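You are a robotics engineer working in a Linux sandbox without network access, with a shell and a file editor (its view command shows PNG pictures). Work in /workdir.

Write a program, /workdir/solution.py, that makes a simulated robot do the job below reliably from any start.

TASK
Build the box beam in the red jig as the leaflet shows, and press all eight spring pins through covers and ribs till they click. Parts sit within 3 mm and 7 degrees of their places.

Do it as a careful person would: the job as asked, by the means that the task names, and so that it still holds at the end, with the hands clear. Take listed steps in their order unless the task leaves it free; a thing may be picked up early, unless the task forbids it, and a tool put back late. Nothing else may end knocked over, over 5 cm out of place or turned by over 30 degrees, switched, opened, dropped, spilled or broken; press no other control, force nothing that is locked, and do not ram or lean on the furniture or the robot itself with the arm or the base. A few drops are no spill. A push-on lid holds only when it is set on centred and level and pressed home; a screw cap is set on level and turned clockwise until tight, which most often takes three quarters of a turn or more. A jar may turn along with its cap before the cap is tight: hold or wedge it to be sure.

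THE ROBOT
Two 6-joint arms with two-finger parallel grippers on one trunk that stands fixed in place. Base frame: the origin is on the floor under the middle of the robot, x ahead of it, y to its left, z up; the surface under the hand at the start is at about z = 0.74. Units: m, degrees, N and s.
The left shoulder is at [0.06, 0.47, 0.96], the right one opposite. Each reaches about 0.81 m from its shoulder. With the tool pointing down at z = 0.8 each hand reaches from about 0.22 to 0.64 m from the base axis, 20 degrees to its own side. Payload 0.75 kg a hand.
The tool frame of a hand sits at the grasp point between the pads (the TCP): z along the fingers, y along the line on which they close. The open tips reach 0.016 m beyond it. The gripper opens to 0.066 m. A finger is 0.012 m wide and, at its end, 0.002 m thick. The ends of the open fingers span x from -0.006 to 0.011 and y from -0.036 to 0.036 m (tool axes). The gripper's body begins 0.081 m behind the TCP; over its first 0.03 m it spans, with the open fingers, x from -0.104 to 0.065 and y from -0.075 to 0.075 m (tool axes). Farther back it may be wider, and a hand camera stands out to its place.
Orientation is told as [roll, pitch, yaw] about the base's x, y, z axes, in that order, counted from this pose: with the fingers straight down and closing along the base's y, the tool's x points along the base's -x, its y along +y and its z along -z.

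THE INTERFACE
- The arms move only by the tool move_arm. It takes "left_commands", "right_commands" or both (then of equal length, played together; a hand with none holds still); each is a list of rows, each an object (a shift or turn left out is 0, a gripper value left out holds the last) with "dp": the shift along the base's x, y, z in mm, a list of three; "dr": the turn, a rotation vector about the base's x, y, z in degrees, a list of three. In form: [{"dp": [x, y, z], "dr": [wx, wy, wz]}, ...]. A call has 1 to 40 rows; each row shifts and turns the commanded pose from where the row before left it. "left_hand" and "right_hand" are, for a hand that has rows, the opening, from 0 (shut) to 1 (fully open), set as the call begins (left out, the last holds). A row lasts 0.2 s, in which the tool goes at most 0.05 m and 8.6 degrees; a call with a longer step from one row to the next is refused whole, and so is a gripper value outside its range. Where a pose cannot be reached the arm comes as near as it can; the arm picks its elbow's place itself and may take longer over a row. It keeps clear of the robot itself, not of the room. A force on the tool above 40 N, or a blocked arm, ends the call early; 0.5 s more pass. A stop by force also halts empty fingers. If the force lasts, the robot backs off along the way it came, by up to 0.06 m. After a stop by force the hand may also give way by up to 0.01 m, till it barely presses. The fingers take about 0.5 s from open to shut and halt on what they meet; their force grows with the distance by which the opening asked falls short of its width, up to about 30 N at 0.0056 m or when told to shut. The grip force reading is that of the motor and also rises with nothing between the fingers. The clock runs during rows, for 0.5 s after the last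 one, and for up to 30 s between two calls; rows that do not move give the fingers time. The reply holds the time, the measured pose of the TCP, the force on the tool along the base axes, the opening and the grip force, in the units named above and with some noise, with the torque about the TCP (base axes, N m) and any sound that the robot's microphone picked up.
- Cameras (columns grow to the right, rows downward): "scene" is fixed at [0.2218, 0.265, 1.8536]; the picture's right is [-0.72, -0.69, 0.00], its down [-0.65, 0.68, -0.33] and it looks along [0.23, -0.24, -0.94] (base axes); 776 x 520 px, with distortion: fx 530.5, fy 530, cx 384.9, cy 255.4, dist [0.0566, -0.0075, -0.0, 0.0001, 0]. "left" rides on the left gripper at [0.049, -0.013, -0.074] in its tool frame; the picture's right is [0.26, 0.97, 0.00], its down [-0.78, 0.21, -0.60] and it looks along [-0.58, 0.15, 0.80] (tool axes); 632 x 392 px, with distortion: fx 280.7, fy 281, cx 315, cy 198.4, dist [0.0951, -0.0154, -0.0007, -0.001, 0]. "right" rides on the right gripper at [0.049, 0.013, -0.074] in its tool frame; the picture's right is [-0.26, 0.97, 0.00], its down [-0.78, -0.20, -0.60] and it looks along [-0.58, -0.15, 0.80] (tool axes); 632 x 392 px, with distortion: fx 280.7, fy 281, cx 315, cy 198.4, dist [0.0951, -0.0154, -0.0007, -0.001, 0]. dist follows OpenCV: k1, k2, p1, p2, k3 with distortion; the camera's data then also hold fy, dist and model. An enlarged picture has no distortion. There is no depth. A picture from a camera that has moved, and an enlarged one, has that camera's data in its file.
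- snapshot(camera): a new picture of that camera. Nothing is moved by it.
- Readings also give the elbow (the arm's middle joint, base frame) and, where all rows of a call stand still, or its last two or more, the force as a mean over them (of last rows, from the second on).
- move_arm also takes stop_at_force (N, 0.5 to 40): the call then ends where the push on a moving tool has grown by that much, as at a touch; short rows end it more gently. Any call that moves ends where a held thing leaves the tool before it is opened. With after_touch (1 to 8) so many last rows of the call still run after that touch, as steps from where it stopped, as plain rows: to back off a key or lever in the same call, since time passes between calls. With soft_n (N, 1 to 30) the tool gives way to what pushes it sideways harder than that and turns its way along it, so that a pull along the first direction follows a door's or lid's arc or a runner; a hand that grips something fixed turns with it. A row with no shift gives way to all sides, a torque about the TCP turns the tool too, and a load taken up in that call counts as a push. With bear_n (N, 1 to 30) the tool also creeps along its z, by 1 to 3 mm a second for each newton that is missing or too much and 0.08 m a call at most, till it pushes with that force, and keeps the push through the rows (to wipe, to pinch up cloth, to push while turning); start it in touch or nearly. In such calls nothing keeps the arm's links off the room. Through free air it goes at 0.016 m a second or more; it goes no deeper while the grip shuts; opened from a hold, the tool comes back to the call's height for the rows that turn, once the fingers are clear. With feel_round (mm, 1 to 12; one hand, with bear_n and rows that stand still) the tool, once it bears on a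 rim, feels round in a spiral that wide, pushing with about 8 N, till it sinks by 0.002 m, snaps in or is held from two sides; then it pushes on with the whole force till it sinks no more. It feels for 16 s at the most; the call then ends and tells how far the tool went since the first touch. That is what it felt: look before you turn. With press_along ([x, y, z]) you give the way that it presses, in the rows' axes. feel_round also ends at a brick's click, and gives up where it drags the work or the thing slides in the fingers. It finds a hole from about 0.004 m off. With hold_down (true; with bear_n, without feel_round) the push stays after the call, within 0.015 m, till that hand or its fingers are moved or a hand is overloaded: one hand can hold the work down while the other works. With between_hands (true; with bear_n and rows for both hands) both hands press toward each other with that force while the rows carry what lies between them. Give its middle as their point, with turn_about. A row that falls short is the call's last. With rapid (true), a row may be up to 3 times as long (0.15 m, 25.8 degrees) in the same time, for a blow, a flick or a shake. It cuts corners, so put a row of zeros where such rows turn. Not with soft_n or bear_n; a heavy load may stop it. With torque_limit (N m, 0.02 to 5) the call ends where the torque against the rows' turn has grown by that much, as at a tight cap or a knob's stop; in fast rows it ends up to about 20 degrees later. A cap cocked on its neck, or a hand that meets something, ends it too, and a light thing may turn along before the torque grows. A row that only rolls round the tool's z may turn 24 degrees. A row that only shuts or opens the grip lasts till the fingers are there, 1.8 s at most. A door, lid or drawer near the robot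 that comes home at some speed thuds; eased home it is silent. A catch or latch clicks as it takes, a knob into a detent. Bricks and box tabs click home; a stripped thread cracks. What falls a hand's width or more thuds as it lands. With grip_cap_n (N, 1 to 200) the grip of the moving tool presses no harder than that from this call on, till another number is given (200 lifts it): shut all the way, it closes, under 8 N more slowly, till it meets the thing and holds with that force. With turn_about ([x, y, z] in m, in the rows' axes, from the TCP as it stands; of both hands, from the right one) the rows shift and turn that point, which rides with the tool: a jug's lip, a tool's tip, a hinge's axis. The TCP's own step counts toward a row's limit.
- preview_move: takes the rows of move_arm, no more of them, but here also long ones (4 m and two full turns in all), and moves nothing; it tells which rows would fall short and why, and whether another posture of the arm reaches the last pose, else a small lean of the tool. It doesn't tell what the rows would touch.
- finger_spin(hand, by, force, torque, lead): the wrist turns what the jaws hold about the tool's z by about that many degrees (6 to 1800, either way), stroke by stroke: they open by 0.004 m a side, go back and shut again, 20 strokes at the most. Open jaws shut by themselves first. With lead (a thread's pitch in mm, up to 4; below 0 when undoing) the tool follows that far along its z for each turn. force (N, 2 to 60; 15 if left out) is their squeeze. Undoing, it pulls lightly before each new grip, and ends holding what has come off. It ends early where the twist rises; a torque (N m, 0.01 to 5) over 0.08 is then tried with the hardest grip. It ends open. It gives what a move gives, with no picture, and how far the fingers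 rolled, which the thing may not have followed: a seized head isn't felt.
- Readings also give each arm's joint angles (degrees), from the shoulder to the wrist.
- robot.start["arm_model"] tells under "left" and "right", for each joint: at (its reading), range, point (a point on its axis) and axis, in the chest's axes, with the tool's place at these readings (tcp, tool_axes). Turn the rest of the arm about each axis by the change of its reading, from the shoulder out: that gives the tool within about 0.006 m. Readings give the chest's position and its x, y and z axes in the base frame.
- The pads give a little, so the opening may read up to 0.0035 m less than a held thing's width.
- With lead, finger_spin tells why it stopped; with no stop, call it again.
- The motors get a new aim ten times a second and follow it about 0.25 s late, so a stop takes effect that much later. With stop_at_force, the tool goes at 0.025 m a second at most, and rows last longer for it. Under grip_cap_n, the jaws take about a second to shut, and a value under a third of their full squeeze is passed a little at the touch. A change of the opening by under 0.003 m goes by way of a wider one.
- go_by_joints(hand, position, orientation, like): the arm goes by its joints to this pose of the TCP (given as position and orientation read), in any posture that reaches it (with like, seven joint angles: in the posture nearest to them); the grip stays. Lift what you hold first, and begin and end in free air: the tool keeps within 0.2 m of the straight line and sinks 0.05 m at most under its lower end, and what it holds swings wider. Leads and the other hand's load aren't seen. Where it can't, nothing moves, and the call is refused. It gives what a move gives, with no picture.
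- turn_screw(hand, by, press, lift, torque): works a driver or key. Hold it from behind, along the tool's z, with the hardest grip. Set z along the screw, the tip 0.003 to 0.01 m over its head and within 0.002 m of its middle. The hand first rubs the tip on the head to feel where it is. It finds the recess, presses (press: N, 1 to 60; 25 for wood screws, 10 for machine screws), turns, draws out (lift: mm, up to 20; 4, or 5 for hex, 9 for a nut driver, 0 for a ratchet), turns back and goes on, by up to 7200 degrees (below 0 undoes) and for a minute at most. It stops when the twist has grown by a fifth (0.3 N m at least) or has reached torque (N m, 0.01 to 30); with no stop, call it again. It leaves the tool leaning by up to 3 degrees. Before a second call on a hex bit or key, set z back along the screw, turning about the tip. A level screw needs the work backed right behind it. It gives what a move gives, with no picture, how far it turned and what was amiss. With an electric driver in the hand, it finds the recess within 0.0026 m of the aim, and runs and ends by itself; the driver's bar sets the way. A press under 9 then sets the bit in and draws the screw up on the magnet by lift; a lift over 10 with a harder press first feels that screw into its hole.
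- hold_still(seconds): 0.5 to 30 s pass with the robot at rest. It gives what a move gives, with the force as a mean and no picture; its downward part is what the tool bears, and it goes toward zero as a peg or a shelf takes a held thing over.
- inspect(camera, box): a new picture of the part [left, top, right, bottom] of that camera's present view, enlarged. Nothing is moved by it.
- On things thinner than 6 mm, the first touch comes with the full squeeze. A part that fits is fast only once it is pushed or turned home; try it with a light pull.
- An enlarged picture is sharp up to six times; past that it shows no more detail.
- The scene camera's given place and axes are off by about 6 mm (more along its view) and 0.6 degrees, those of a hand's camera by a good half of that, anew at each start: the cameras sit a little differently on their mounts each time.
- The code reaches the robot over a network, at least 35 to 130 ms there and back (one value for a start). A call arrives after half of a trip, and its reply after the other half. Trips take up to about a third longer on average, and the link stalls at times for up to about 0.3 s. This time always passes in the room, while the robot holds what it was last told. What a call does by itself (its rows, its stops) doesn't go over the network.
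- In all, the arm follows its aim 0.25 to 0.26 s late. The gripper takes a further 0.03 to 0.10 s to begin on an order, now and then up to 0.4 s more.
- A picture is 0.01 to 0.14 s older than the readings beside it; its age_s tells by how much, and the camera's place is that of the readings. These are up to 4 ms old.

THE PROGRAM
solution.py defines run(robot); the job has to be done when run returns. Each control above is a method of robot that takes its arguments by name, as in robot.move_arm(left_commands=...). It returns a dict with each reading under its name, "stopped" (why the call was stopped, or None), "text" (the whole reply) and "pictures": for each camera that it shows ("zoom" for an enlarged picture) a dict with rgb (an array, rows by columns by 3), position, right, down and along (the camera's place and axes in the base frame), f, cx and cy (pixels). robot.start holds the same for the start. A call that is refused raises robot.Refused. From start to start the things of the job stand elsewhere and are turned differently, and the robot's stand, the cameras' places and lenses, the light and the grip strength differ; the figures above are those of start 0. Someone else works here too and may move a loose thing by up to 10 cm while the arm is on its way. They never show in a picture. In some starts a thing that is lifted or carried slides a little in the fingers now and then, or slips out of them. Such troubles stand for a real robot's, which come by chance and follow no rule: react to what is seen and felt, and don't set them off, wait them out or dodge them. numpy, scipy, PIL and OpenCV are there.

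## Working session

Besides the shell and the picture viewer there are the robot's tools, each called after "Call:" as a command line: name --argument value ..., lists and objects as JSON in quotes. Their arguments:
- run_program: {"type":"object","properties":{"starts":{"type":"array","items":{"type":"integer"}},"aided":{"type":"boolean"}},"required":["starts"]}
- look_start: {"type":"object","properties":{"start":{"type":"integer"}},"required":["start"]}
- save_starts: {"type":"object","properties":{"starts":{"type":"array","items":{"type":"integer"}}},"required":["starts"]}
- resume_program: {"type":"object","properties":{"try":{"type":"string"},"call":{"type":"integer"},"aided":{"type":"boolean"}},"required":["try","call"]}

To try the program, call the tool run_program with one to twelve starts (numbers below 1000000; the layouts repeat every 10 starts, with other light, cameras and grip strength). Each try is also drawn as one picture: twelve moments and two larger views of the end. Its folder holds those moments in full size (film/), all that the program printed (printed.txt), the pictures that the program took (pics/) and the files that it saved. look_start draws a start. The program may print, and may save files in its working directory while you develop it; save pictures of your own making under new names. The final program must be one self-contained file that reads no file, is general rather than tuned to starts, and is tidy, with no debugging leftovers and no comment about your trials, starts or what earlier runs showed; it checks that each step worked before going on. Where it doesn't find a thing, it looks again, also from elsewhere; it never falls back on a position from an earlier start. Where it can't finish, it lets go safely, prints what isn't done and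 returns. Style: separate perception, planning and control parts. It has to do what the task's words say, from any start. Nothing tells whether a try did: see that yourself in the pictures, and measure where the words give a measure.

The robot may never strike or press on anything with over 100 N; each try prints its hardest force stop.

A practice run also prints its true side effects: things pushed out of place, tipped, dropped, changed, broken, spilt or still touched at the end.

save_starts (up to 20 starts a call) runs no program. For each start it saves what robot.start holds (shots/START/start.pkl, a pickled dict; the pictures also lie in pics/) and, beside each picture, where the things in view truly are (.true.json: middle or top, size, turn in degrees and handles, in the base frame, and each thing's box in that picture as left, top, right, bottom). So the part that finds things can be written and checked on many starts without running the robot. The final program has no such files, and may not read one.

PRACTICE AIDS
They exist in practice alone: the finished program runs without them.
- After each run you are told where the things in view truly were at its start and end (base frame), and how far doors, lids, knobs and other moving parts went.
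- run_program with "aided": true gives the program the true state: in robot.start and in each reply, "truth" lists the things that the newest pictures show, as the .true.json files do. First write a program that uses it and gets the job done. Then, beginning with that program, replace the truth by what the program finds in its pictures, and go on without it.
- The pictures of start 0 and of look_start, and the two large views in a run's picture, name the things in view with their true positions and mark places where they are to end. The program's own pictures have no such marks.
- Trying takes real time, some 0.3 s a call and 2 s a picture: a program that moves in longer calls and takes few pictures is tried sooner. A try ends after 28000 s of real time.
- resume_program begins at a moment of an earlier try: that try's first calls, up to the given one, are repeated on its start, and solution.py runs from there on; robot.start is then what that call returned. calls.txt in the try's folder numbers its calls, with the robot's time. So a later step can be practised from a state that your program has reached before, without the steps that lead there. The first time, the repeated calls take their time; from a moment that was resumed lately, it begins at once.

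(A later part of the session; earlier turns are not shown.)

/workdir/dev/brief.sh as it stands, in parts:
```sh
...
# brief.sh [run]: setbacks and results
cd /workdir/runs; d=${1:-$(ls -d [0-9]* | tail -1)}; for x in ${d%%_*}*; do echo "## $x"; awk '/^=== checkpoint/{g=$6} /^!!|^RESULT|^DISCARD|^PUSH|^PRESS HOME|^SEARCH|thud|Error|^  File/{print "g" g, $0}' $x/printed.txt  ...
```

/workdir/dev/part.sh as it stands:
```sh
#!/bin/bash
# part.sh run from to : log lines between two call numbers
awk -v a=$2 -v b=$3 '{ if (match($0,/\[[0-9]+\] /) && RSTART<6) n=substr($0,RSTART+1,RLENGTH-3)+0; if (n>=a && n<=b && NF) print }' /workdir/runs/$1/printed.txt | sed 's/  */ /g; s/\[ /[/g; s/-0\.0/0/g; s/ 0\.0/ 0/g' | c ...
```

Call:
run_program --starts '[10,12,16,17]' --aided true

```text
start 10: the program ran to its end; ended at 1040 s after 405 calls; force stops 0; side effects: none; picture: runs/037_start10/film.png
truly, at the start (base frame, m): notched channel middle [0.418, 0.064, 0.763], turned -90.0 degrees; flanged rib middle [0.489, 0.151, 0.759], turned -4.0 degrees; flanged rib middle [0.442, 0.263, 0.759], turned -121.0 degrees; flanged rib middle [0.501, 0.557, 0.759], turned -164.0 degrees; flanged rib middle [0.336, 0.299, 0.759], turned 74.0 degrees; baffle plate middle [0.595, 0.43, 0.779], turned -90.0 degrees; baffle plate middle [0.595, 0.39, 0.779], turned -90.0 degrees; baffle plate middle [0.595, 0.35, 0.779], turned -90.0 degrees; hat cover middle [0.352, -0.183, 0.748], turned -13.0 degrees; hat cover middle [0.468, -0.162, 0.748], turned -97.0 degrees; spring pin middle [0.413, -0.269, 0.746], turned -16.0 degrees; spring pin middle [0.327, 0.208, 0.746], turned 57.0 degrees; spring pin middle [0.601, -0.31, 0.746], turned 121.0 degrees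; spring pin middle [0.369, -0.1, 0.746], turned -81.0 degrees; spring pin middle [0.478, -0.28, 0.746], turned -67.0 degrees; spring pin middle [0.474, 0.043, 0.746], turned 170.0 degrees
truly, at the end (base frame, m): notched channel middle [0.418, 0.064, 0.763], turned -90.0 degrees; flanged rib middle [0.489, 0.151, 0.759], turned -4.0 degrees; flanged rib middle [0.442, 0.263, 0.759], turned -121.0 degrees; flanged rib middle [0.501, 0.557, 0.759], turned -164.0 degrees; flanged rib middle [0.333, -0.021, 0.759], turned -36.0 degrees; baffle plate middle [0.595, 0.43, 0.779], turned -90.0 degrees; baffle plate middle [0.595, 0.39, 0.779], turned -90.0 degrees; baffle plate middle [0.186, -0.026, 0.047], turned 178.0 degrees; hat cover middle [0.353, -0.18, 0.748], turned -13.0 degrees; hat cover middle [0.468, -0.162, 0.748], turned -97.0 degrees; spring pin middle [0.328, 0.133, 0.746], turned 1.0 degrees; spring pin middle [0.367, 0.374, 0.746], turned 124.0 degrees; spring pin middle [0.601, -0.31, 0.746], turned 121.0 degrees; spring pin middle [0.369, -0.1, 0.746], turned -81.0 degrees; spring pin middle [0.478, -0.28, 0.746], turned -67.0 degrees; spring pin middle [0.474, 0.043, 0.746], turned 170.0 degrees

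start 12: the program ran to its end; ended at 713 s after 268 calls; force stops 1, the hardest at 40 N; side effects: beam baffle is still touched; picture: runs/037_start12/film.png
truly, at the start (base frame, m): notched channel middle [0.361, 0.056, 0.763], turned -92.0 degrees; flanged rib middle [0.353, 0.348, 0.759], turned 74.0 degrees; flanged rib middle [0.272, 0.064, 0.759], turned -168.0 degrees; flanged rib middle [0.282, 0.24, 0.759], turned -38.0 degrees; flanged rib middle [0.409, 0.283, 0.759], turned 154.0 degrees; baffle plate middle [0.545, 0.28, 0.779], turned -90.0 degrees; baffle plate middle [0.545, 0.24, 0.779], turned -90.0 degrees; baffle plate middle [0.545, 0.2, 0.779], turned -90.0 degrees; hat cover middle [0.331, -0.393, 0.748], turned 42.0 degrees; hat cover middle [0.443, -0.352, 0.748], turned -96.0 degrees; spring pin middle [0.581, -0.224, 0.746], turned -110.0 degrees; spring pin middle [0.688, -0.272, 0.746], turned -158.0 degrees; spring pin middle [0.583, -0.359, 0.746], turned 164.0 degrees; spring pin middle [0.39, -0.145, 0.746], turned -93.0 degrees; spring pin middle [0.603, -0.076, 0.746], turned -159.0 degrees; spring pin middle [0.354, -0.239, 0.746], turned -173.0 degrees
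truly, at the end (base frame, m): notched channel middle [0.361, 0.056, 0.763], turned -92.0 degrees; flanged rib middle [0.353, 0.348, 0.759], turned 74.0 degrees; flanged rib middle [0.462, 0.389, 0.759], turned -36.0 degrees; flanged rib middle [0.282, 0.24, 0.759], turned -38.0 degrees; flanged rib middle [0.409, 0.283, 0.759], turned 154.0 degrees; baffle plate middle [0.545, 0.28, 0.779], turned -90.0 degrees; baffle plate middle [0.545, 0.24, 0.779], turned -90.0 degrees; baffle plate middle [0.402, -0.055, 0.918], turned 45.0 degrees; hat cover middle [0.331, -0.393, 0.748], turned 42.0 degrees; hat cover middle [0.443, -0.352, 0.748], turned -96.0 degrees; spring pin middle [0.581, -0.224, 0.746], turned -110.0 degrees; spring pin middle [0.688, -0.272, 0.746], turned -158.0 degrees; spring pin middle [0.596, -0.402, 0.746], turned -172.0 degrees; spring pin middle [0.38, -0.158, 0.746], turned -125.0 degrees; spring pin middle [0.603, -0.076, 0.746], turned -159.0 degrees; spring pin middle [0.335, -0.246, 0.746], turned -146.0 degrees

start 16: the program ran to its end; ended at 1479 s after 458 calls; force stops 0; side effects: none; picture: runs/037_start16/film.png
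truly, at the start (base frame, m): notched channel middle [0.421, 0.097, 0.763], turned -91.0 degrees; flanged rib middle [0.328, 0.014, 0.759], turned -114.0 degrees; flanged rib middle [0.715, 0.336, 0.759], turned 87.0 degrees; flanged rib middle [0.454, 0.294, 0.759], turned 56.0 degrees; flanged rib middle [0.35, 0.309, 0.759], turned -123.0 degrees; baffle plate middle [0.595, 0.43, 0.779], turned -90.0 degrees; baffle plate middle [0.595, 0.39, 0.779], turned -90.0 degrees; baffle plate middle [0.595, 0.35, 0.779], turned -90.0 degrees; hat cover middle [0.362, -0.21, 0.748], turned 16.0 degrees; hat cover middle [0.484, -0.269, 0.748], turned -75.0 degrees; spring pin middle [0.628, 0.052, 0.746], turned 158.0 degrees; spring pin middle [0.685, -0.289, 0.746], turned 38.0 degrees; spring pin middle [0.291, -0.113, 0.746], turned -73.0 degrees; spring pin middle [0.461, -0.149, 0.746], turned 20.0 degrees; spring pin middle [0.49, 0.089, 0.746], turned -167.0 degrees; spring pin middle [0.493, -0.092, 0.746], turned 72.0 degrees
truly, at the end (base frame, m): notched channel middle [0.421, 0.097, 0.763], turned -91.0 degrees; flanged rib middle [0.463, 0.412, 0.759], turned 160.0 degrees; flanged rib middle [0.715, 0.336, 0.759], turned 87.0 degrees; flanged rib middle [0.454, 0.294, 0.759], turned 56.0 degrees; flanged rib middle [0.35, 0.309, 0.759], turned -123.0 degrees; baffle plate middle [0.595, 0.43, 0.779], turned -90.0 degrees; baffle plate middle [0.595, 0.39, 0.779], turned -90.0 degrees; hat cover middle [0.362, -0.21, 0.748], turned 16.0 degrees; hat cover middle [0.484, -0.269, 0.748], turned -75.0 degrees; spring pin middle [0.653, 0.033, 0.746], turned -51.0 degrees; spring pin middle [0.322, 0.066, 0.746], turned 177.0 degrees; spring pin middle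 [0.291, -0.113, 0.746], turned -73.0 degrees; spring pin middle [0.461, -0.149, 0.746], turned 20.0 degrees; spring pin middle [0.367, 0.397, 0.746], turned 125.0 degrees; spring pin middle [0.493, -0.092, 0.746], turned 72.0 degrees; spring pin middle [0.346, -0.068, 0.746], turned -176.0 degrees

start 17: the program ran to its end; ended at 731 s after 233 calls; force stops 0; side effects: beam baffle is still touched; picture: runs/037_start17/film.png
truly, at the start (base frame, m): notched channel middle [0.375, -0.029, 0.763], turned -98.0 degrees; flanged rib middle [0.527, 0.137, 0.759], turned 7.0 degrees; flanged rib middle [0.565, 0.305, 0.759], turned -76.0 degrees; flanged rib middle [0.511, 0.253, 0.759], turned -78.0 degrees; flanged rib middle [0.431, 0.302, 0.759], turned -103.0 degrees; baffle plate middle [0.595, 0.23, 0.779], turned -90.0 degrees; baffle plate middle [0.595, 0.19, 0.779], turned -90.0 degrees; baffle plate middle [0.595, 0.15, 0.779], turned -90.0 degrees; hat cover middle [0.382, -0.383, 0.748], turned -84.0 degrees; hat cover middle [0.457, -0.34, 0.748], turned -86.0 degrees; spring pin middle [0.366, -0.258, 0.746], turned 22.0 degrees; spring pin middle [0.479, -0.065, 0.749], turned -92.0 degrees; spring pin middle [0.319, -0.203, 0.746], turned 7.0 degrees; spring pin middle [0.529, -0.278, 0.746], turned -114.0 degrees; spring pin middle [0.627, -0.214, 0.748], turned -85.0 degrees; spring pin middle [0.78, -0.43, 0.746], turned 29.0 degrees
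truly, at the end (base frame, m): notched channel middle [0.375, -0.029, 0.763], turned -98.0 degrees; flanged rib middle [0.527, 0.137, 0.759], turned 7.0 degrees; flanged rib middle [0.565, 0.305, 0.759], turned -76.0 degrees; flanged rib middle [0.511, 0.253, 0.759], turned -78.0 degrees; flanged rib middle [0.333, 0.157, 0.759], turned 161.0 degrees; baffle plate middle [0.595, 0.23, 0.779], turned -90.0 degrees; baffle plate middle [0.595, 0.19, 0.779], turned -90.0 degrees; baffle plate middle [0.395, 0.051, 0.921], turned 88.0 degrees; hat cover middle [0.382, -0.383, 0.748], turned -84.0 degrees; hat cover middle [0.457, -0.34, 0.748], turned -86.0 degrees; spring pin middle [0.366, -0.258, 0.746], turned 22.0 degrees; spring pin middle [0.479, -0.065, 0.749], turned -92.0 degrees; spring pin middle [0.319, -0.203, 0.746], turned 7.0 degrees; spring pin middle [0.529, -0.278, 0.746], turned -114.0 degrees; spring pin middle [0.413, -0.22, 0.746], turned 36.0 degrees; spring pin middle [0.898, -0.243, 0.746], turned -57.0 degrees
```

```bash
cd /workdir; for k in 10 12; do echo "#### $k"; dev/part.sh 037_start$k 0 999 150 | grep -v 'glide\|seen_pl\|step h\|^SURVEY\|look_at\|^the \|checkpoint\|  *\[.*hold #0\|grip [1-9]' | sed 's/; the commanded.*//' | head -90; done
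```

```text
#### 10
lea[842 134 871] jig[558 110 751] pin[589 -170 748] rac[598 390 750] baf[598 350 779] baf[598 390 779] baf[597 430 779] cha[421 64 763] rib[339 298 75
### hard pin
PUSH pin [636. 47. 747.] by left t43H way [-0. 39. 0.]
 [53] recognise 0.44/0.33 n83 d [0.6 -1.0 -0.3 -0.1 0.1 -1.2]
 [53] recognise 0.37/0.34 n82 d [0.3 -2.2 -0.1 0.1 -0.1 3.9]
PUSH pin [636. 47. 746.] by left t43H way [8. 38. 0.]
 [55] recognise 0.46/0.38 n83 d [0.2 -0.1 -0.2 0 0 -0.4]
 [55] recognise 0.35/0.32 n84 d [-0.1 -1.4 -0.1 0.1 -0.1 3.1]
PICK pin [650. 57. 747.] by left t44L o34 w14 sk[0 0] cost 4.6 final False
 [77] recognise 0.54/0.51 n68 d [-0.7 -0.1 -0.1 -0.1 -0.3 0.4]
 [77] recognise 0.33/0.28 n66 d [-3.0 -1.4 -0.3 0 0.1 4.2]
 [81] grip 0 -> 12.6 force 32.6
 [83] hold #1 0.41/0.34 0.57/0.54 d [2.1 0 -0.6 0.5 3.1 0.3]
SET DOWN [459. 329. 745.] t49L
SETTLED pin
### hard pin
PUSH pin [638. -224. 746.] by right t22L way [3. -16. 0.]
 [96] recognise 0.86/0.83 n179 d [0.0 -0.3 -1.2 0.2 -0.1 0]
 [96] recognise 0.52/0.40 n88 d [-0.1 -1.7 -0.2 0 0 0.8]
 [96] recognise 0.41/0.20 n77 d [-1.1 -2.9 -0.3 -0.1 0.1 0.1]
PUSH pin [638. -225. 746.] by right t22L way [5. -25. 0.]
 [98] recognise 0.85/0.82 n178 d [-0.1 -0.1 -0.1 0 0 0]
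 [98] recognise 0.53/0.46 n88 d [-0.3 0 -0.1 -0.2 0.1 -0.7]
 [98] recognise 0.39/0.25 n89 d [1.3 0.3 0.3 0.4 -0.2 -2.5]
PICK pin [644. -243. 746.] by right t43H o38 w12 sk[-24 26] cost 8.7 final False
 [120] recognise 0.75/0.72 n307 d [0.7 -0.3 -0.2 0 0 0]
 [120] recognise 0.57/0.45 n93 d [0.8 -2.3 -0.4 -0.1 0.1 -0.2]
 [120] recognise 0.36/0.18 n85 d [2.9 -3.6 0 0.3 -0.1 0.3]
 [124] grip 0 -> 10.5 force 33.4
 [126] hold #1 0.49/0.39 0.57/0.50 d [1.3 -0.5 -0.3 0.8 -0.7 1.2]
SET DOWN [349. 43. 745.] t40H
 [128] hold #1 0.48/0.32 0.63/0.58 d [0.9 -0.1 0.2 0.3 -0.1 2.3]
SETTLED pin
### forced (0, 36)
PICK pin [418. -269. 746.] by right t41H o32 w12 sk[0 -36] cost 4.2 final False
 [136] recognise 0.59/0.46 n88 d [1.1 -1.1 -0.3 -0.1 0 0.6] TRUE[5.9 -1.2 0.2]
 [136] recognise 0.40/0.24 n90 d [3.1 -1.5 -0.2 -0.1 0.1 -1.9] TRUE[6.7 -7.5 0.3]
 [140] grip 0 -> 10.3 force 33.3
HELD [-2.3 0 5.5 0 -0.1 0.1]
SET DOWN [327. 155. 745.] t23H
SETTLED pin
### forced (12, 26)
PICK pin [330. 208. 746.] by left t28H o30 w12 sk[12 26] cost 3.9 final False
 [155] recognise 0.40/0.28 n87 d [-1.4 -2.4 -0.3 0 0 1.4] TRUE[1.7 -2.4 0.2]
 [155] recognise 0.35/0.19 n88 d [-1.0 -1.4 -0.2 0 -0.1 0.9] TRUE[6.6 -5.4 0.3]
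 [159] grip 0 -> 10.7 force 33.5
HELD [-2.0 0.1 6.6 0 -3.3 0.1]
SET DOWN [353. 361. 745.] t16H
SETTLED pin
### rib
PICK rib [339. 298. 759.] by left t15H o38 w18 sk[0 0] cost 0 final False
 [170] recognise 0.68/0.65 n152 d [0.8 1.1 -0.3 0.3 -0.1 -0.1] TRUE[3.9 0.1 -0.3]
 [170] recognise 0.42/0.35 n185 d [1.1 2.1 0.1 -0.5 0.2 0.3] TRUE[4.3 1.4 0.1]
 [174] grip 0 -> 16.3 force 33.0
 [176] hold #1 0.64/0.60 0.71/0.70 d [1.7 1.5 -0.8 1.7 -2.1 0.4] TRUE[4.6 0.3 -1.3]
DROPPED rib [408.73 -374. 815. ]
 now loose [1. -0. 0.]
PICK rib [334. -242. 749.] by right t52L o66.0 w49 sk[0 0] cost 1.1 final False
 [196] recognise 0.70/0.63 n246 d [0 -0.6 -0.4 0.4 0.1 -0.2] TRUE[3.5 -1.4 -0.6]
 [196] recognise 0.47/0.34 n137 d [-0.9 3.5 0.9 0 0 0.4] TRUE[-10.0 38.5 0.9]
 [200] grip 0 -> 48.6 force 33.3
SET DOWN [336. -22. 740.] t37H
 [205] hold #1 0.61/0.58 0.69/0.66 d [-0.3 -0.4 -4.0 -1.2 -0.8 0] TRUE[3.8 -0.6 -1.4]
SETTLED rib
### baffle
PICK baffle [598. 350. 779.] by left t15L o22 w2 sk[0 0] cost 0 final False
 [214] recognise 0.72/0.47 n126 d [0.9 0.1 -0.1 0 0 -0.2] TRUE[3.7 0.1 -0.4]
 [218] grip 0 -> 0.8 force 32.6
 [223] move_arm: heard: thud
DROPPED baffle [408.73 -374. 840. ]
SEARCH ['baffle']
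 now lost [-0.22 0.27 0.94]
SEARCH ['baffle']
SEARCH ['baffle']
SEARCH ['baffle']
SEARCH ['baffle']
UNSETTLED baffle
RESULT calls 405 real 732
#### 12
SEARCH ['pin']
lea[800 42 874] jig[505 -35 751] pin[537 -315 749] rac[543 245 751] baf[544 205 779] baf[543 245 779] baf[543 285 779] cha[361 60 763] rib[281 244 759
### hard pin
PICK pin [589. -354. 746.] by right t47L o21 w14 sk[0 26] cost 9.4 final False
 [60] recognise 0.65/0.58 n173 d [0.7 1.7 0.3 0.8 0.6 0.4]
 [60] recognise 0.55/0.41 n106 d [-3.4 1.4 -0.2 -0.2 0.1 0] TRUE[2.9 6.7 0.1]
 [60] recognise 0.33/0.21 n97 d [-3.0 -1.6 -0.1 0.1 -0.1 -2.6] TRUE[3.9 9.8 0.4]
PUSH pin [586. -352. 746.] by right t0H way [2. -16. 0.]
 [62] recognise 0.66/0.58 n246 d [0 -0.5 -1.0 0 0.1 -0.4]
 [62] recognise 0.49/0.42 n74 d [-0.1 -1.1 -0.2 -0.2 0 0.4] TRUE[2.7 5.7 -0.2]
 [62] recognise 0.42/0.39 n66 d [0.4 -1.0 -0.1 0.1 -0.1 -1.3] TRUE[4.5 11.6 0.4]
PUSH pin [589. -365. 746.] by right t0L way [-11. 12. 0.]
 [83] recognise 0.66/0.54 n327 d [0.6 0.3 0 0 0.1 0]
 [83] recognise 0.42/0.30 n87 d [-8.6 2.8 0 -0.3 0.2 -16.2] TRUE[2.3 5.3 0.3]
 [83] recognise 0.27/0.13 n83 d [6.1 1.6 0 -0.2 0 -17.4] TRUE[4.2 12.1 0.6]
PUSH pin [586. -363. 746.] by right t12L way [-0. -59. 0.]
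 [85] recognise 0.87/0.84 n150 d [-0.5 0.1 0 0.1 -0.1 0]
 [85] recognise 0.57/0.38 n70 d [-1.3 0.5 0 -0.1 0 -1.4] TRUE[1.5 5.6 0.2]
 [85] recognise 0.43/0.19 n77 d [-0.5 1.3 0 0 0 0.1] TRUE[3.6 12.3 0.5]
SETTLED pin
### forced (0, 36)
PICK pin [391. -140. 746.] by right t45H o32 w12 sk[0 -36] cost 4.2 final False
 [106] recognise 0.51/0.42 n92 d [1.1 -0.5 -0.2 0 0 -0.9] TRUE[1.9 4.4 0.3]
 [106] recognise 0.39/0.24 n91 d [1.2 -2.2 0.1 0 0.3 -1.6] TRUE[-4.0 2.0 0.4]
 [110] grip 0 -> 10.7 force 33.0
 [112] hold #1 0.49/0.41 0.59/0.55 d [-1.4 -0.9 1.9 -0.2 -1.6 -0.1] TRUE[2.1 4.7 -1.1]
HELD [-1.3 0.3 4.8 0.4 -2.3 -0.8]
SET DOWN [401. -167. 745.] t30H
SETTLED pin
### forced (12, 26)
PICK pin [355. -235. 746.] by right t38H o30 w12 sk[12 26] cost 3.9 final False
 [121] recognise 0.44/0.37 n93 d [5.1 -1.4 -0.1 0.2 0 2.7] TRUE[4.7 2.4 0.4]
 [121] recognise 0.40/0.23 n91 d [1.9 -2.0 -0.1 0.3 0.1 3.0] TRUE[2.8 8.1 0.3]
 [125] grip 0 -> 10.6 force 33.6
 [127] hold #1 0.40/0.29 0.53/0.51 d [0.3 1.8 -0.2 1.5 0.4 1.6] TRUE[2.7 3.3 -0.9]
HELD [-1.5 1.0 5.8 0.8 3.2 -1.9]
SET DOWN [352. -260. 745.] t24H
SETTLED pin
### rib
PICK rib [271. 68. 759.] by left t0L o38 w18 sk[0 0] cost 0 final False
 [138] recognise 0.60/0.56 n192 d [0.9 -0.4 -0.2 0 -0.1 -0.2] TRUE[0.3 3.5 -0.2]
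 [138] recognise 0.46/0.38 n184 d [0.7 -0.4 -0.1 0 -0.2 0] TRUE[0.2 3.4 -0.1]
 [142] grip 0 -> 15.8 force 33.1
DROPPED rib [486.33 396. 815. ]
 now loose [1. -0. -0.]
PICK rib [463. 404. 749.] by left t37L o66.0 w49 sk[-30 0] cost 5.8 final False
 [162] recognise 0.58/0.56 n320 d [1.8 0.6 -2.0 -0.1 0 -0.2] TRUE[-0.9 4.0 -2.1]
 [162] recognise 0.26/0.21 n209 d [-1.4 1.6 -1.0 0 -0.1 2.5] TRUE[32.9 -3.3 -1.1]
 [166] move_arm: stopped in row 1 (left hand): the force on the tool passed its limit at 40 N (the readings are from after the stop)
!! [166] the left arm's move ended early: stopped in row 1 (left hand): the force on the tool passed its limit at 40 N (the readings are from after th
PICK rib [477. 409. 749.] by left t37H o66.0 w49 sk[0 0] cost 2.5 final False
 [183] recognise 0.65/0.61 n318 d [2.0 0.7 -1.6 -0.1 0.1 -0.5] TRUE[-1.1 4.3 -1.6]
 [183] recognise 0.44/0.13 n189 d [0.5 -1.3 -0.3 0.1 -0.1 -0.6] TRUE[24.6 28.9 -0.3]
 [187] grip 0 -> 48.7 force 32.5
SET DOWN [458. 396. 740.] t53L
SETTLED rib
### baffle
PICK baffle [544. 205. 779.] by left t15L o22 w2 sk[0 0] cost 0 final False
 [199] recognise 0.72/0.43 n122 d [0.6 0.8 -0.2 0.2 0 -0.3] TRUE[-0.7 5.5 -0.1]
 [203] grip 0 -> 0.9 force 32.8
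DROPPED baffle [464.33 220. 840. ]
SEARCH ['baffle']
 now loose [-1. -0. 0.]
PICK baffle [429. 204. 741.] by left t25H o66.0 w49 sk[0 0] cost 9.3 final False
 [247] recognise 0.49/0.42 n184 d [2.2 2.9 0.4 0.1 0 -0.2] TRUE[0 3.9 0.5]
 [251] grip 0 -> 48.0 force 33.5
HAND OVER [377. -27. 920.] t51H t53H
 [260] hand_over 0.61/0.39 n176 d [0.8 -0.6 -0.3 0.3 0 0.1] TRUE[1.4 5.2 -0.4]
 [263] grip 0 -> 0.9 force 32.8
SETTLED baffle
RESULT calls 268 real 507
```

```bash
cd /workdir && dev/part.sh 037_start12 162 168 230 | grep -v SURVEY;  for k in 16 17; do echo "#### $k"; dev/part.sh 037_start$k 0 999 130 | grep -v 'glide\|seen_pl\|step h\|^SURVEY\|look_at\|^the \|checkpoint\|  *\[.*hold #0\|grip [1-9]\|recognise' | sed 's/; the commanded.*//' | head -70; done
```

```text
 [162] recognise 0.58/0.56 n320 d [1.8 0.6 -2.0 -0.1 0 -0.2] TRUE[-0.9 4.0 -2.1]
 [162] recognise 0.26/0.21 n209 d [-1.4 1.6 -1.0 0 -0.1 2.5] TRUE[32.9 -3.3 -1.1]
 [163] glide [-2.6 -0.2 -1.1 -0.1 0.5 0]
 [164] step h4 [-0.8 -0.1 3.6] rot 0.6
 [165] step h0 [-0.4 -0.1 0] rot 0.4
 [166] move_arm: stopped in row 1 (left hand): the force on the tool passed its limit at 40 N (the readings are from after the stop); the commanded pose is now the measured one
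!! [166] the left arm's move ended early: stopped in row 1 (left hand): the force on the tool passed its limit at 40 N (the readings are from after the stop); 
 [167] glide [3.5 0.7 4.2 -0.1 -0.6 0.3]
PICK rib [477. 409. 749.] by left t37H o66.0 w49 sk[0 0] cost 2.5 final False
#### 16
lea[774 10 868] jig[552 110 751] pin[579 -169 747] rac[595 390 751] baf[595 349 779] baf[595 389 779] baf[595 429 780] cha[418 97 
### hard pin
PICK pin [624. 51. 746.] by left t45L o21 w14 sk[0 -36] cost 8.7 final False
 [49] grip 0 -> 0 force 26.1
!! [50] the fingers shut to 0 mm on the pin
PICK pin [644. 33. 746.] by left t49L o30 w12 sk[-24 -36] cost 12.0 final False
PICK pin [645. 33. 746.] by left t49L o32 w14 sk[-24 -36] cost 12.5 final False
PUSH pin [645. 33. 746.] by left t43H way [0. -16. 0.]
PUSH pin [651. 25. 746.] by left t49L way [4. 15. 0.]
PUSH pin [648. 33. 746.] by left t55L way [-24. 31. 0.]
UNSETTLED pin
### hard pin
PUSH pin [486. 89. 746.] by left t12L way [-1. 16. 0.]
PUSH pin [487. 89. 746.] by left t12L way [8. 14. 0.]
PICK pin [487. 95. 746.] by left t12L o21 w14 sk[0 0] cost 5.5 final False
 [122] grip 0 -> 12.6 force 32.7
SET DOWN [345. 383. 745.] t12L
SETTLED pin
### forced (0, 36)
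PICK pin [608. -321. 747.] by right t36H o32 w12 sk[0 -36] cost 4.3 final False
 [138] grip 0 -> 10.9 force 32.6
HELD [1.6 0.2 5.9 0 -0.7 -0.1]
SET DOWN [341. -89. 745.] t3H
SETTLED pin
### forced (12, 26)
PICK pin [676. -288. 746.] by right t26H o30 w12 sk[12 26] cost 4.2 final False
 [155] grip 0 -> 12.5 force 33.2
 [157] hold #1 0.38/0.35 0.48/0.44 0.49/0.44 d [-0.5 1.2 -1.4 1.1 1.4 0.8] TRUE[-6.4 -2.8 -0.9]
HELD [-2.4 0 6.6 0 0.8 0]
SET DOWN [319. 43. 745.] t2H
SETTLED pin
### rib
PICK rib [325. 15. 759.] by left t0L o38 w18 sk[0 0] cost 0 final False
 [174] grip 0 -> 16.3 force 33.0
DROPPED rib [488.73 396. 815. ]
 now loose [0. -0. 1.]
SETTLED rib
### baffle
PICK baffle [595. 349. 779.] by left t15L o22 w2 sk[0 0] cost 0 final False
 [193] grip 0 -> 0.6 force 33.2
 [198] move_arm: heard: thud, thud
DROPPED baffle [400.73 -396. 840. ]
SEARCH ['baffle']
 now lost [-0.25 0.26 0.93]
SEARCH ['baffle']
SEARCH ['baffle']
SEARCH ['baffle']
SEARCH ['baffle']
SEARCH ['baffle']
SEARCH ['baffle']
UNSETTLED baffle
RESULT calls 458 real 947
#### 17
lea[850 14 867] jig[560 -90 751] pin[591 -369 748] rac[598 189 751] baf[599 149 779] baf[598 189 779] baf[598 229 779] cha[380 -29
### hard pin
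PICK pin [785. -429. 746.] by right t47L o30 w12 sk[24 26] cost 10.3 final False
 [49] grip 0 -> 0 force 21.0
!! [50] the fingers shut to 0 mm on the pin
SEARCH ['pin']
UNSETTLED pin
### forced (0, 36)
PICK pin [633. -213. 747.] by right t36L o32 w12 sk[0 -36] cost 5.5 final False
 [77] grip 0 -> 10.7 force 27.3
 [79] hold #1 0.40/0.29 0.51/0.46 0.51/0.47 d [0.4 0.8 -1.8 0.3 2.9 1.9] TRUE[6.7 1.1 -1.4]
HELD [1.6 -0.4 5.0 0 3.4 0.1]
SET DOWN [404. -202. 745.] t26L
SETTLED pin
### forced (12, 26)
PICK pin [456. -154. 746.] by right t38H o30 w12 sk[12 26] cost 3.9 final False
 [93] grip 0 -> 11.1 force 27.5
 [95] hold #1 0.45/0.43 0.58/0.57 d [1.0 -1.1 3.2 -4.8 -0.3 1.7]
HELD [-2.7 -0.5 2.6 -0.2 -2.9 0.5]
SET DOWN [461. -153. 745.] t30H
SETTLED pin
### rib
PICK rib [435. 300. 759.] by left t0L o38 w18 sk[0 0] cost 0 final False
 [111] grip 0 -> 16.2 force 27.1
DROPPED rib [410.33 330. 815. ]
SEARCH ['pin']
 now loose [1. -0. -0.]
PICK rib [376. 326. 749.] by left t15H o66.0 w49 sk[0 0] cost 6.3 final False
 [134] grip 0 -> 48.8 force 26.8
HAND OVER [407. 62. 907.] t61H t53L
 [142] hand_over 0.42/0.33 n172 d [1.2 -0.2 0 -0.3 -0.2 -0.3] TRUE[4.7 -0.4 -0.7]
 [145] grip 0 -> 16.9 force 26.6
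SET DOWN [338. 154. 740.] t32L
SETTLED rib
### baffle
PICK baffle [599. 149. 779.] by left t32L o22 w2 sk[0 0] cost 0 final False
 [165] grip 0 -> 1.1 force 26.9
DROPPED baffle [410.33 330. 840. ]
SEARCH ['baffle', 'pin']
 now loose [-1. 0. 0.]
PICK baffle [464. 314. 741.] by left t0L o66.0 w49 sk[0 0] cost 9.2 final False
 [218] grip 0 -> 48.2 force 27.4
HAND OVER [400. 73. 897.] t45L t45H
 [222] hold #1 0.55/0.29 0.69/0.54 d [0 1.0 0.9 5.5 0.2 -0.4] TRUE[3.3 -1.3 -0.1]
 [226] hand_over 0.63/0.49 n172 d [0.7 1.2 2.8 -0.4 -0.4 0.4] TRUE[4.0 1.1 -0.1]
 [229] grip 0 -> 0.9 force 27.5
SETTLED baffle
RESULT calls 233 real 450
```

```bash
cd /workdir && dev/part.sh 037_start16 43 51 150 | grep -v SURVEY; dev/part.sh 037_start17 43 51 150 | grep -v SURVEY;  dev/part.sh 037_start16 60 112 130 | grep -v 'SURVEY\|look_at'; ls runs/037_start16 | head -30 | tr '\n' ' '; ls runs/037_start16/pics | head -5
```

```text
 [45] recognise 0.44/0.33 n93 d [0.3 0.7 -0.2 -0.3 0.1 -2.9] TRUE[-3.0 -0.8 0.1]
 [45] recognise 0.29/0.23 n90 d [2.0 -0.5 0.1 0.5 -0.2 -1.8] TRUE[-1.1 4.3 0.4]
 [46] glide [-0.1 0 -0.2 0 0 -0.1]
 [47] step h10 [-0.1 -0.5 10.9] rot 0.2
 [48] step h0 [1.8 -1.1 6.2] rot 0.6
 [49] grip 0 -> 0 force 26.1
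 [50] grip 26 -> 25.6 force 0.1
!! [50] the fingers shut to 0 mm on the pin
 [51] glide [-0.5 -0.3 -4.2 0.3 -0.1 0]
PICK pin [644. 33. 746.] by left t49L o30 w12 sk[-24 -36] cost 12.0 final False
 [45] recognise 0.54/0.44 n93 d [-0.7 -0.5 -0.5 -0.2 -0.1 -0.3] TRUE[4.5 0.6 0]
 [45] recognise 0.35/0.17 n86 d [3.1 -0.8 0.2 -0.2 -0.1 9.1] TRUE[8.4 -6.9 0.7]
 [46] glide [1.1 -1.7 1.3 0.2 -0.5 -0.1]
 [47] step h11 [-0.3 -2.4 9.8] rot 0.5
 [48] step h0 [2.1 -0.8 7.0] rot 0.8
 [49] grip 0 -> 0 force 21.0
 [50] grip 30 -> 29.3 force 0.1
!! [50] the fingers shut to 0 mm on the pin
 [51] glide [0.6 -8.3 -2.7 -0.3 0.1 -0.7]
SEARCH ['pin']
 [62] recognise 0.49/0.37 n98 d [0.4 0.7 -0.3 0.2 -0.2 -2.3] TRUE[-4.1 -1.2 0.3]
 [62] recognise 0.31/0.15 n96 d [3.6 -2.6 0.5 0.6 -0.9 -9.9] TRUE[0.2 3.3 0.6]
PICK pin [645. 33. 746.] by left t49L o32 w14 sk[-24 -36] cost 12.5 final False
 [64] recognise 0.51/0.40 n114 d [0.6 0 -0.3 -0.1 0.1 0.1] TRUE[-3.5 -1.2 -0.2]
 [64] recognise 0.31/0.14 n111 d [2.9 -2.7 0.2 0.4 -0.7 -9.6] TRUE[0.6 3.1 0.4]
PUSH pin [645. 33. 746.] by left t43H way [0. -16. 0.]
 [66] recognise 0.40/0.31 n94 d [-0.9 -0.2 -0.1 0 0 -0.8] TRUE[-4.2 -1.7 -0.3]
 [66] recognise 0.30/0.17 n102 d [1.5 -1.6 0 0.1 -0.2 -5.2] TRUE[0.7 3.0 0.4]
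 [67] glide [1.6 0.7 0.8 0 -0.3 0]
 [68] step h4 [1.5 0.8 4.8] rot 0.9
 [69] step h0 [-0.3 0.9 -1.2] rot 0.7
 [70] glide [1.6 2.2 0.6 0 -0.3 0.3]
 [71] glide [0.1 0.3 -2.7 0.2 0 0.5]
PUSH pin [651. 25. 746.] by left t49L way [4. 15. 0.]
 [82] recognise 0.46/0.34 n75 d [-0.3 0.1 -0.3 0.2 -0.2 -0.8] TRUE[-5.4 -0.5 0.3]
 [82] recognise 0.33/0.11 n92 d [-4.3 -1.9 -0.2 0.6 -0.9 -3.6] TRUE[-6.0 2.7 -0.1]
 [83] glide [-0.5 1.0 -1.5 0.3 -0.1 0]
 [84] step h4 [1.8 0.1 4.5] rot 0.4
 [85] step h0 [1.7 -0.1 -0.8] rot 0.9
 [86] glide [-3.4 -5.6 -0.4 0.1 -0.2 -0.5]
 [87] glide [0.1 1.3 -4.2 0.3 0.3 0.1]
PUSH pin [648. 33. 746.] by left t55L way [-24. 31. 0.]
 [98] recognise 0.47/0.39 n106 d [0.6 -0.1 -0.4 0.2 -0.2 -1.8] TRUE[-3.5 -1.2 0.2]
 [98] recognise 0.34/0.13 n110 d [-1.0 -0.4 0 0.4 -0.9 -5.5] TRUE[-1.9 4.3 0.1]
UNSETTLED pin
### hard pin
PUSH pin [486. 89. 746.] by left t12L way [-1. 16. 0.]
 [100] recognise 0.56/0.46 n57 d [0.8 0.2 -0.3 0.1 0 -1.5] TRUE[-2.8 0.2 0.3]
 [100] recognise 0.36/0.13 n72 d [1.8 -2.2 0 0.1 0 0.7] TRUE[-3.6 3.5 0.5]
PUSH pin [487. 89. 746.] by left t12L way [8. 14. 0.]
 [102] recognise 0.47/0.40 n113 d [-0.1 -0.7 -0.1 -0.4 -0.1 0.1] TRUE[-2.9 -0.5 0]
 [102] recognise 0.31/0.17 n105 d [0.3 -3.9 -0.2 -0.1 0 0.8] TRUE[-3.6 2.1 0.3]
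 [103] glide [0.0 0.6 0.2 0.1 0.1 -0.1]
 [104] step h4 [0.9 -0.2 4.6] rot 0.4
 [105] step h0 [1.0 -0.5 0.3] rot 0
 [106] glide [-0.6 -2.1 1.3 0.1 0 0.1]
 [107] glide [1.3 0.4 -1.3 0 0.2 0.3]
PICK pin [487. 95. 746.] by left t12L o21 w14 sk[0 0] cost 5.5 final False
calls.txt ck_165.pkl ck_187.pkl ck_236.pkl ck_42.pkl film film.png fits.pkl moves.pkl pics printed.txt solution.py v045.jpg v062.jpg v064.jpg v066.jpg v082.jpg v098.jpg v100.jpg v102.jpg v118.jpg v124.jpg v126.jpg v134.jpg v140.jpg v143.jpg v151.jpg v157.jpg v160.jpg v170.jpg 000_left.json
000_left.png
000_right.json
000_right.png
000_scene.json
```

```bash
cd /workdir && dev/part.sh 037_start12 203 247 130 | grep 'look_at\|SEARCH\|DROP\|recog'; sed -n 205,222p runs/037_start12/calls.txt | tr '\n' ';'; ls runs/037_start12/pics | grep png | sed -n '60,110p' | tr '\n' ' '
```

```text
DROPPED baffle [464.33 220. 840. ]
SEARCH ['baffle']
 [223] look_at [468. 208. 740.] from [2. -59. 187.]
 [227] look_at [400. -110. 740.] from [-6. 59. 201.]
 [229] look_at [650. -110. 740.] from [-106. 133. 261.]
 [234] look_at [720. -350. 740.] from [-36. -49. 202.]
 [236] look_at [560. -520. 740.] from [-0. -58. 187.]
 [239] look_at [400. -350. 740.] from [48. 32. 188.]
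 [242] look_at [400. 110. 740.] from [-9. -58. 202.]
 [247] recognise 0.49/0.42 n184 d [2.2 2.9 0.4 0.1 0 -0.2] TRUE[0 3.9 0.5]
205 526.6 s snapshot;206 533.1 s move_arm;207 534.1 s move_arm;208 542.7 s move_arm;209 544.0 s move_arm;210 544.0 s inspect;211 544.2 s inspect;212 544.3 s inspect;213 544.4 s inspect;214 544.5 s inspect;215 544.6 s inspect;216 544.7 s inspect;217 544.9 s inspect;218 545.0 s inspect;219 545.1 s inspect;220 545.2 s inspect;221 558.2 s move_arm;222 559.2 s move_arm;148_right.png 154_right.png 157_right.png 167_left.png 173_left.png 180_zoom.png 181_zoom.png 182_zoom.png 183_zoom.png 184_zoom.png 185_zoom.png 186_zoom.png 187_zoom.png 188_zoom.png 189_zoom.png 190_zoom.png 193_left.png 201_zoom.png 202_zoom.png 203_zoom.png 204_zoom.png 205_zoom.png 206_zoom.png 207_zoom.png 208_zoom.png 209_zoom.png 210_zoom.png 211_zoom.png 215_left.png 221_left.png 224_left.png 232_left.png 238_left.png 244_zoom.png 245_zoom.png 246_zoom.png 247_zoom.png 248_zoom.png 249_zoom.png 250_zoom.png 251_zoom.png 252_zoom.png 253_zoom.png 254_zoom.png 257_left.png 262_left.png 264_left.png 270_right.png 272_right.png 275_right.png 278_right.png 
```

```bash
cd /workdir; wc -l src/*.py
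```

```text
   212 src/a_geometry.py
   169 src/b_shapes.py
   285 src/c1_fitting.py
   160 src/c2_survey.py
   190 src/d_kinematics.py
   589 src/e_planning.py
   242 src/f_arm.py
   239 src/g_cell.py
   308 src/h_skills.py
   153 src/i_job.py
  2547 total
```

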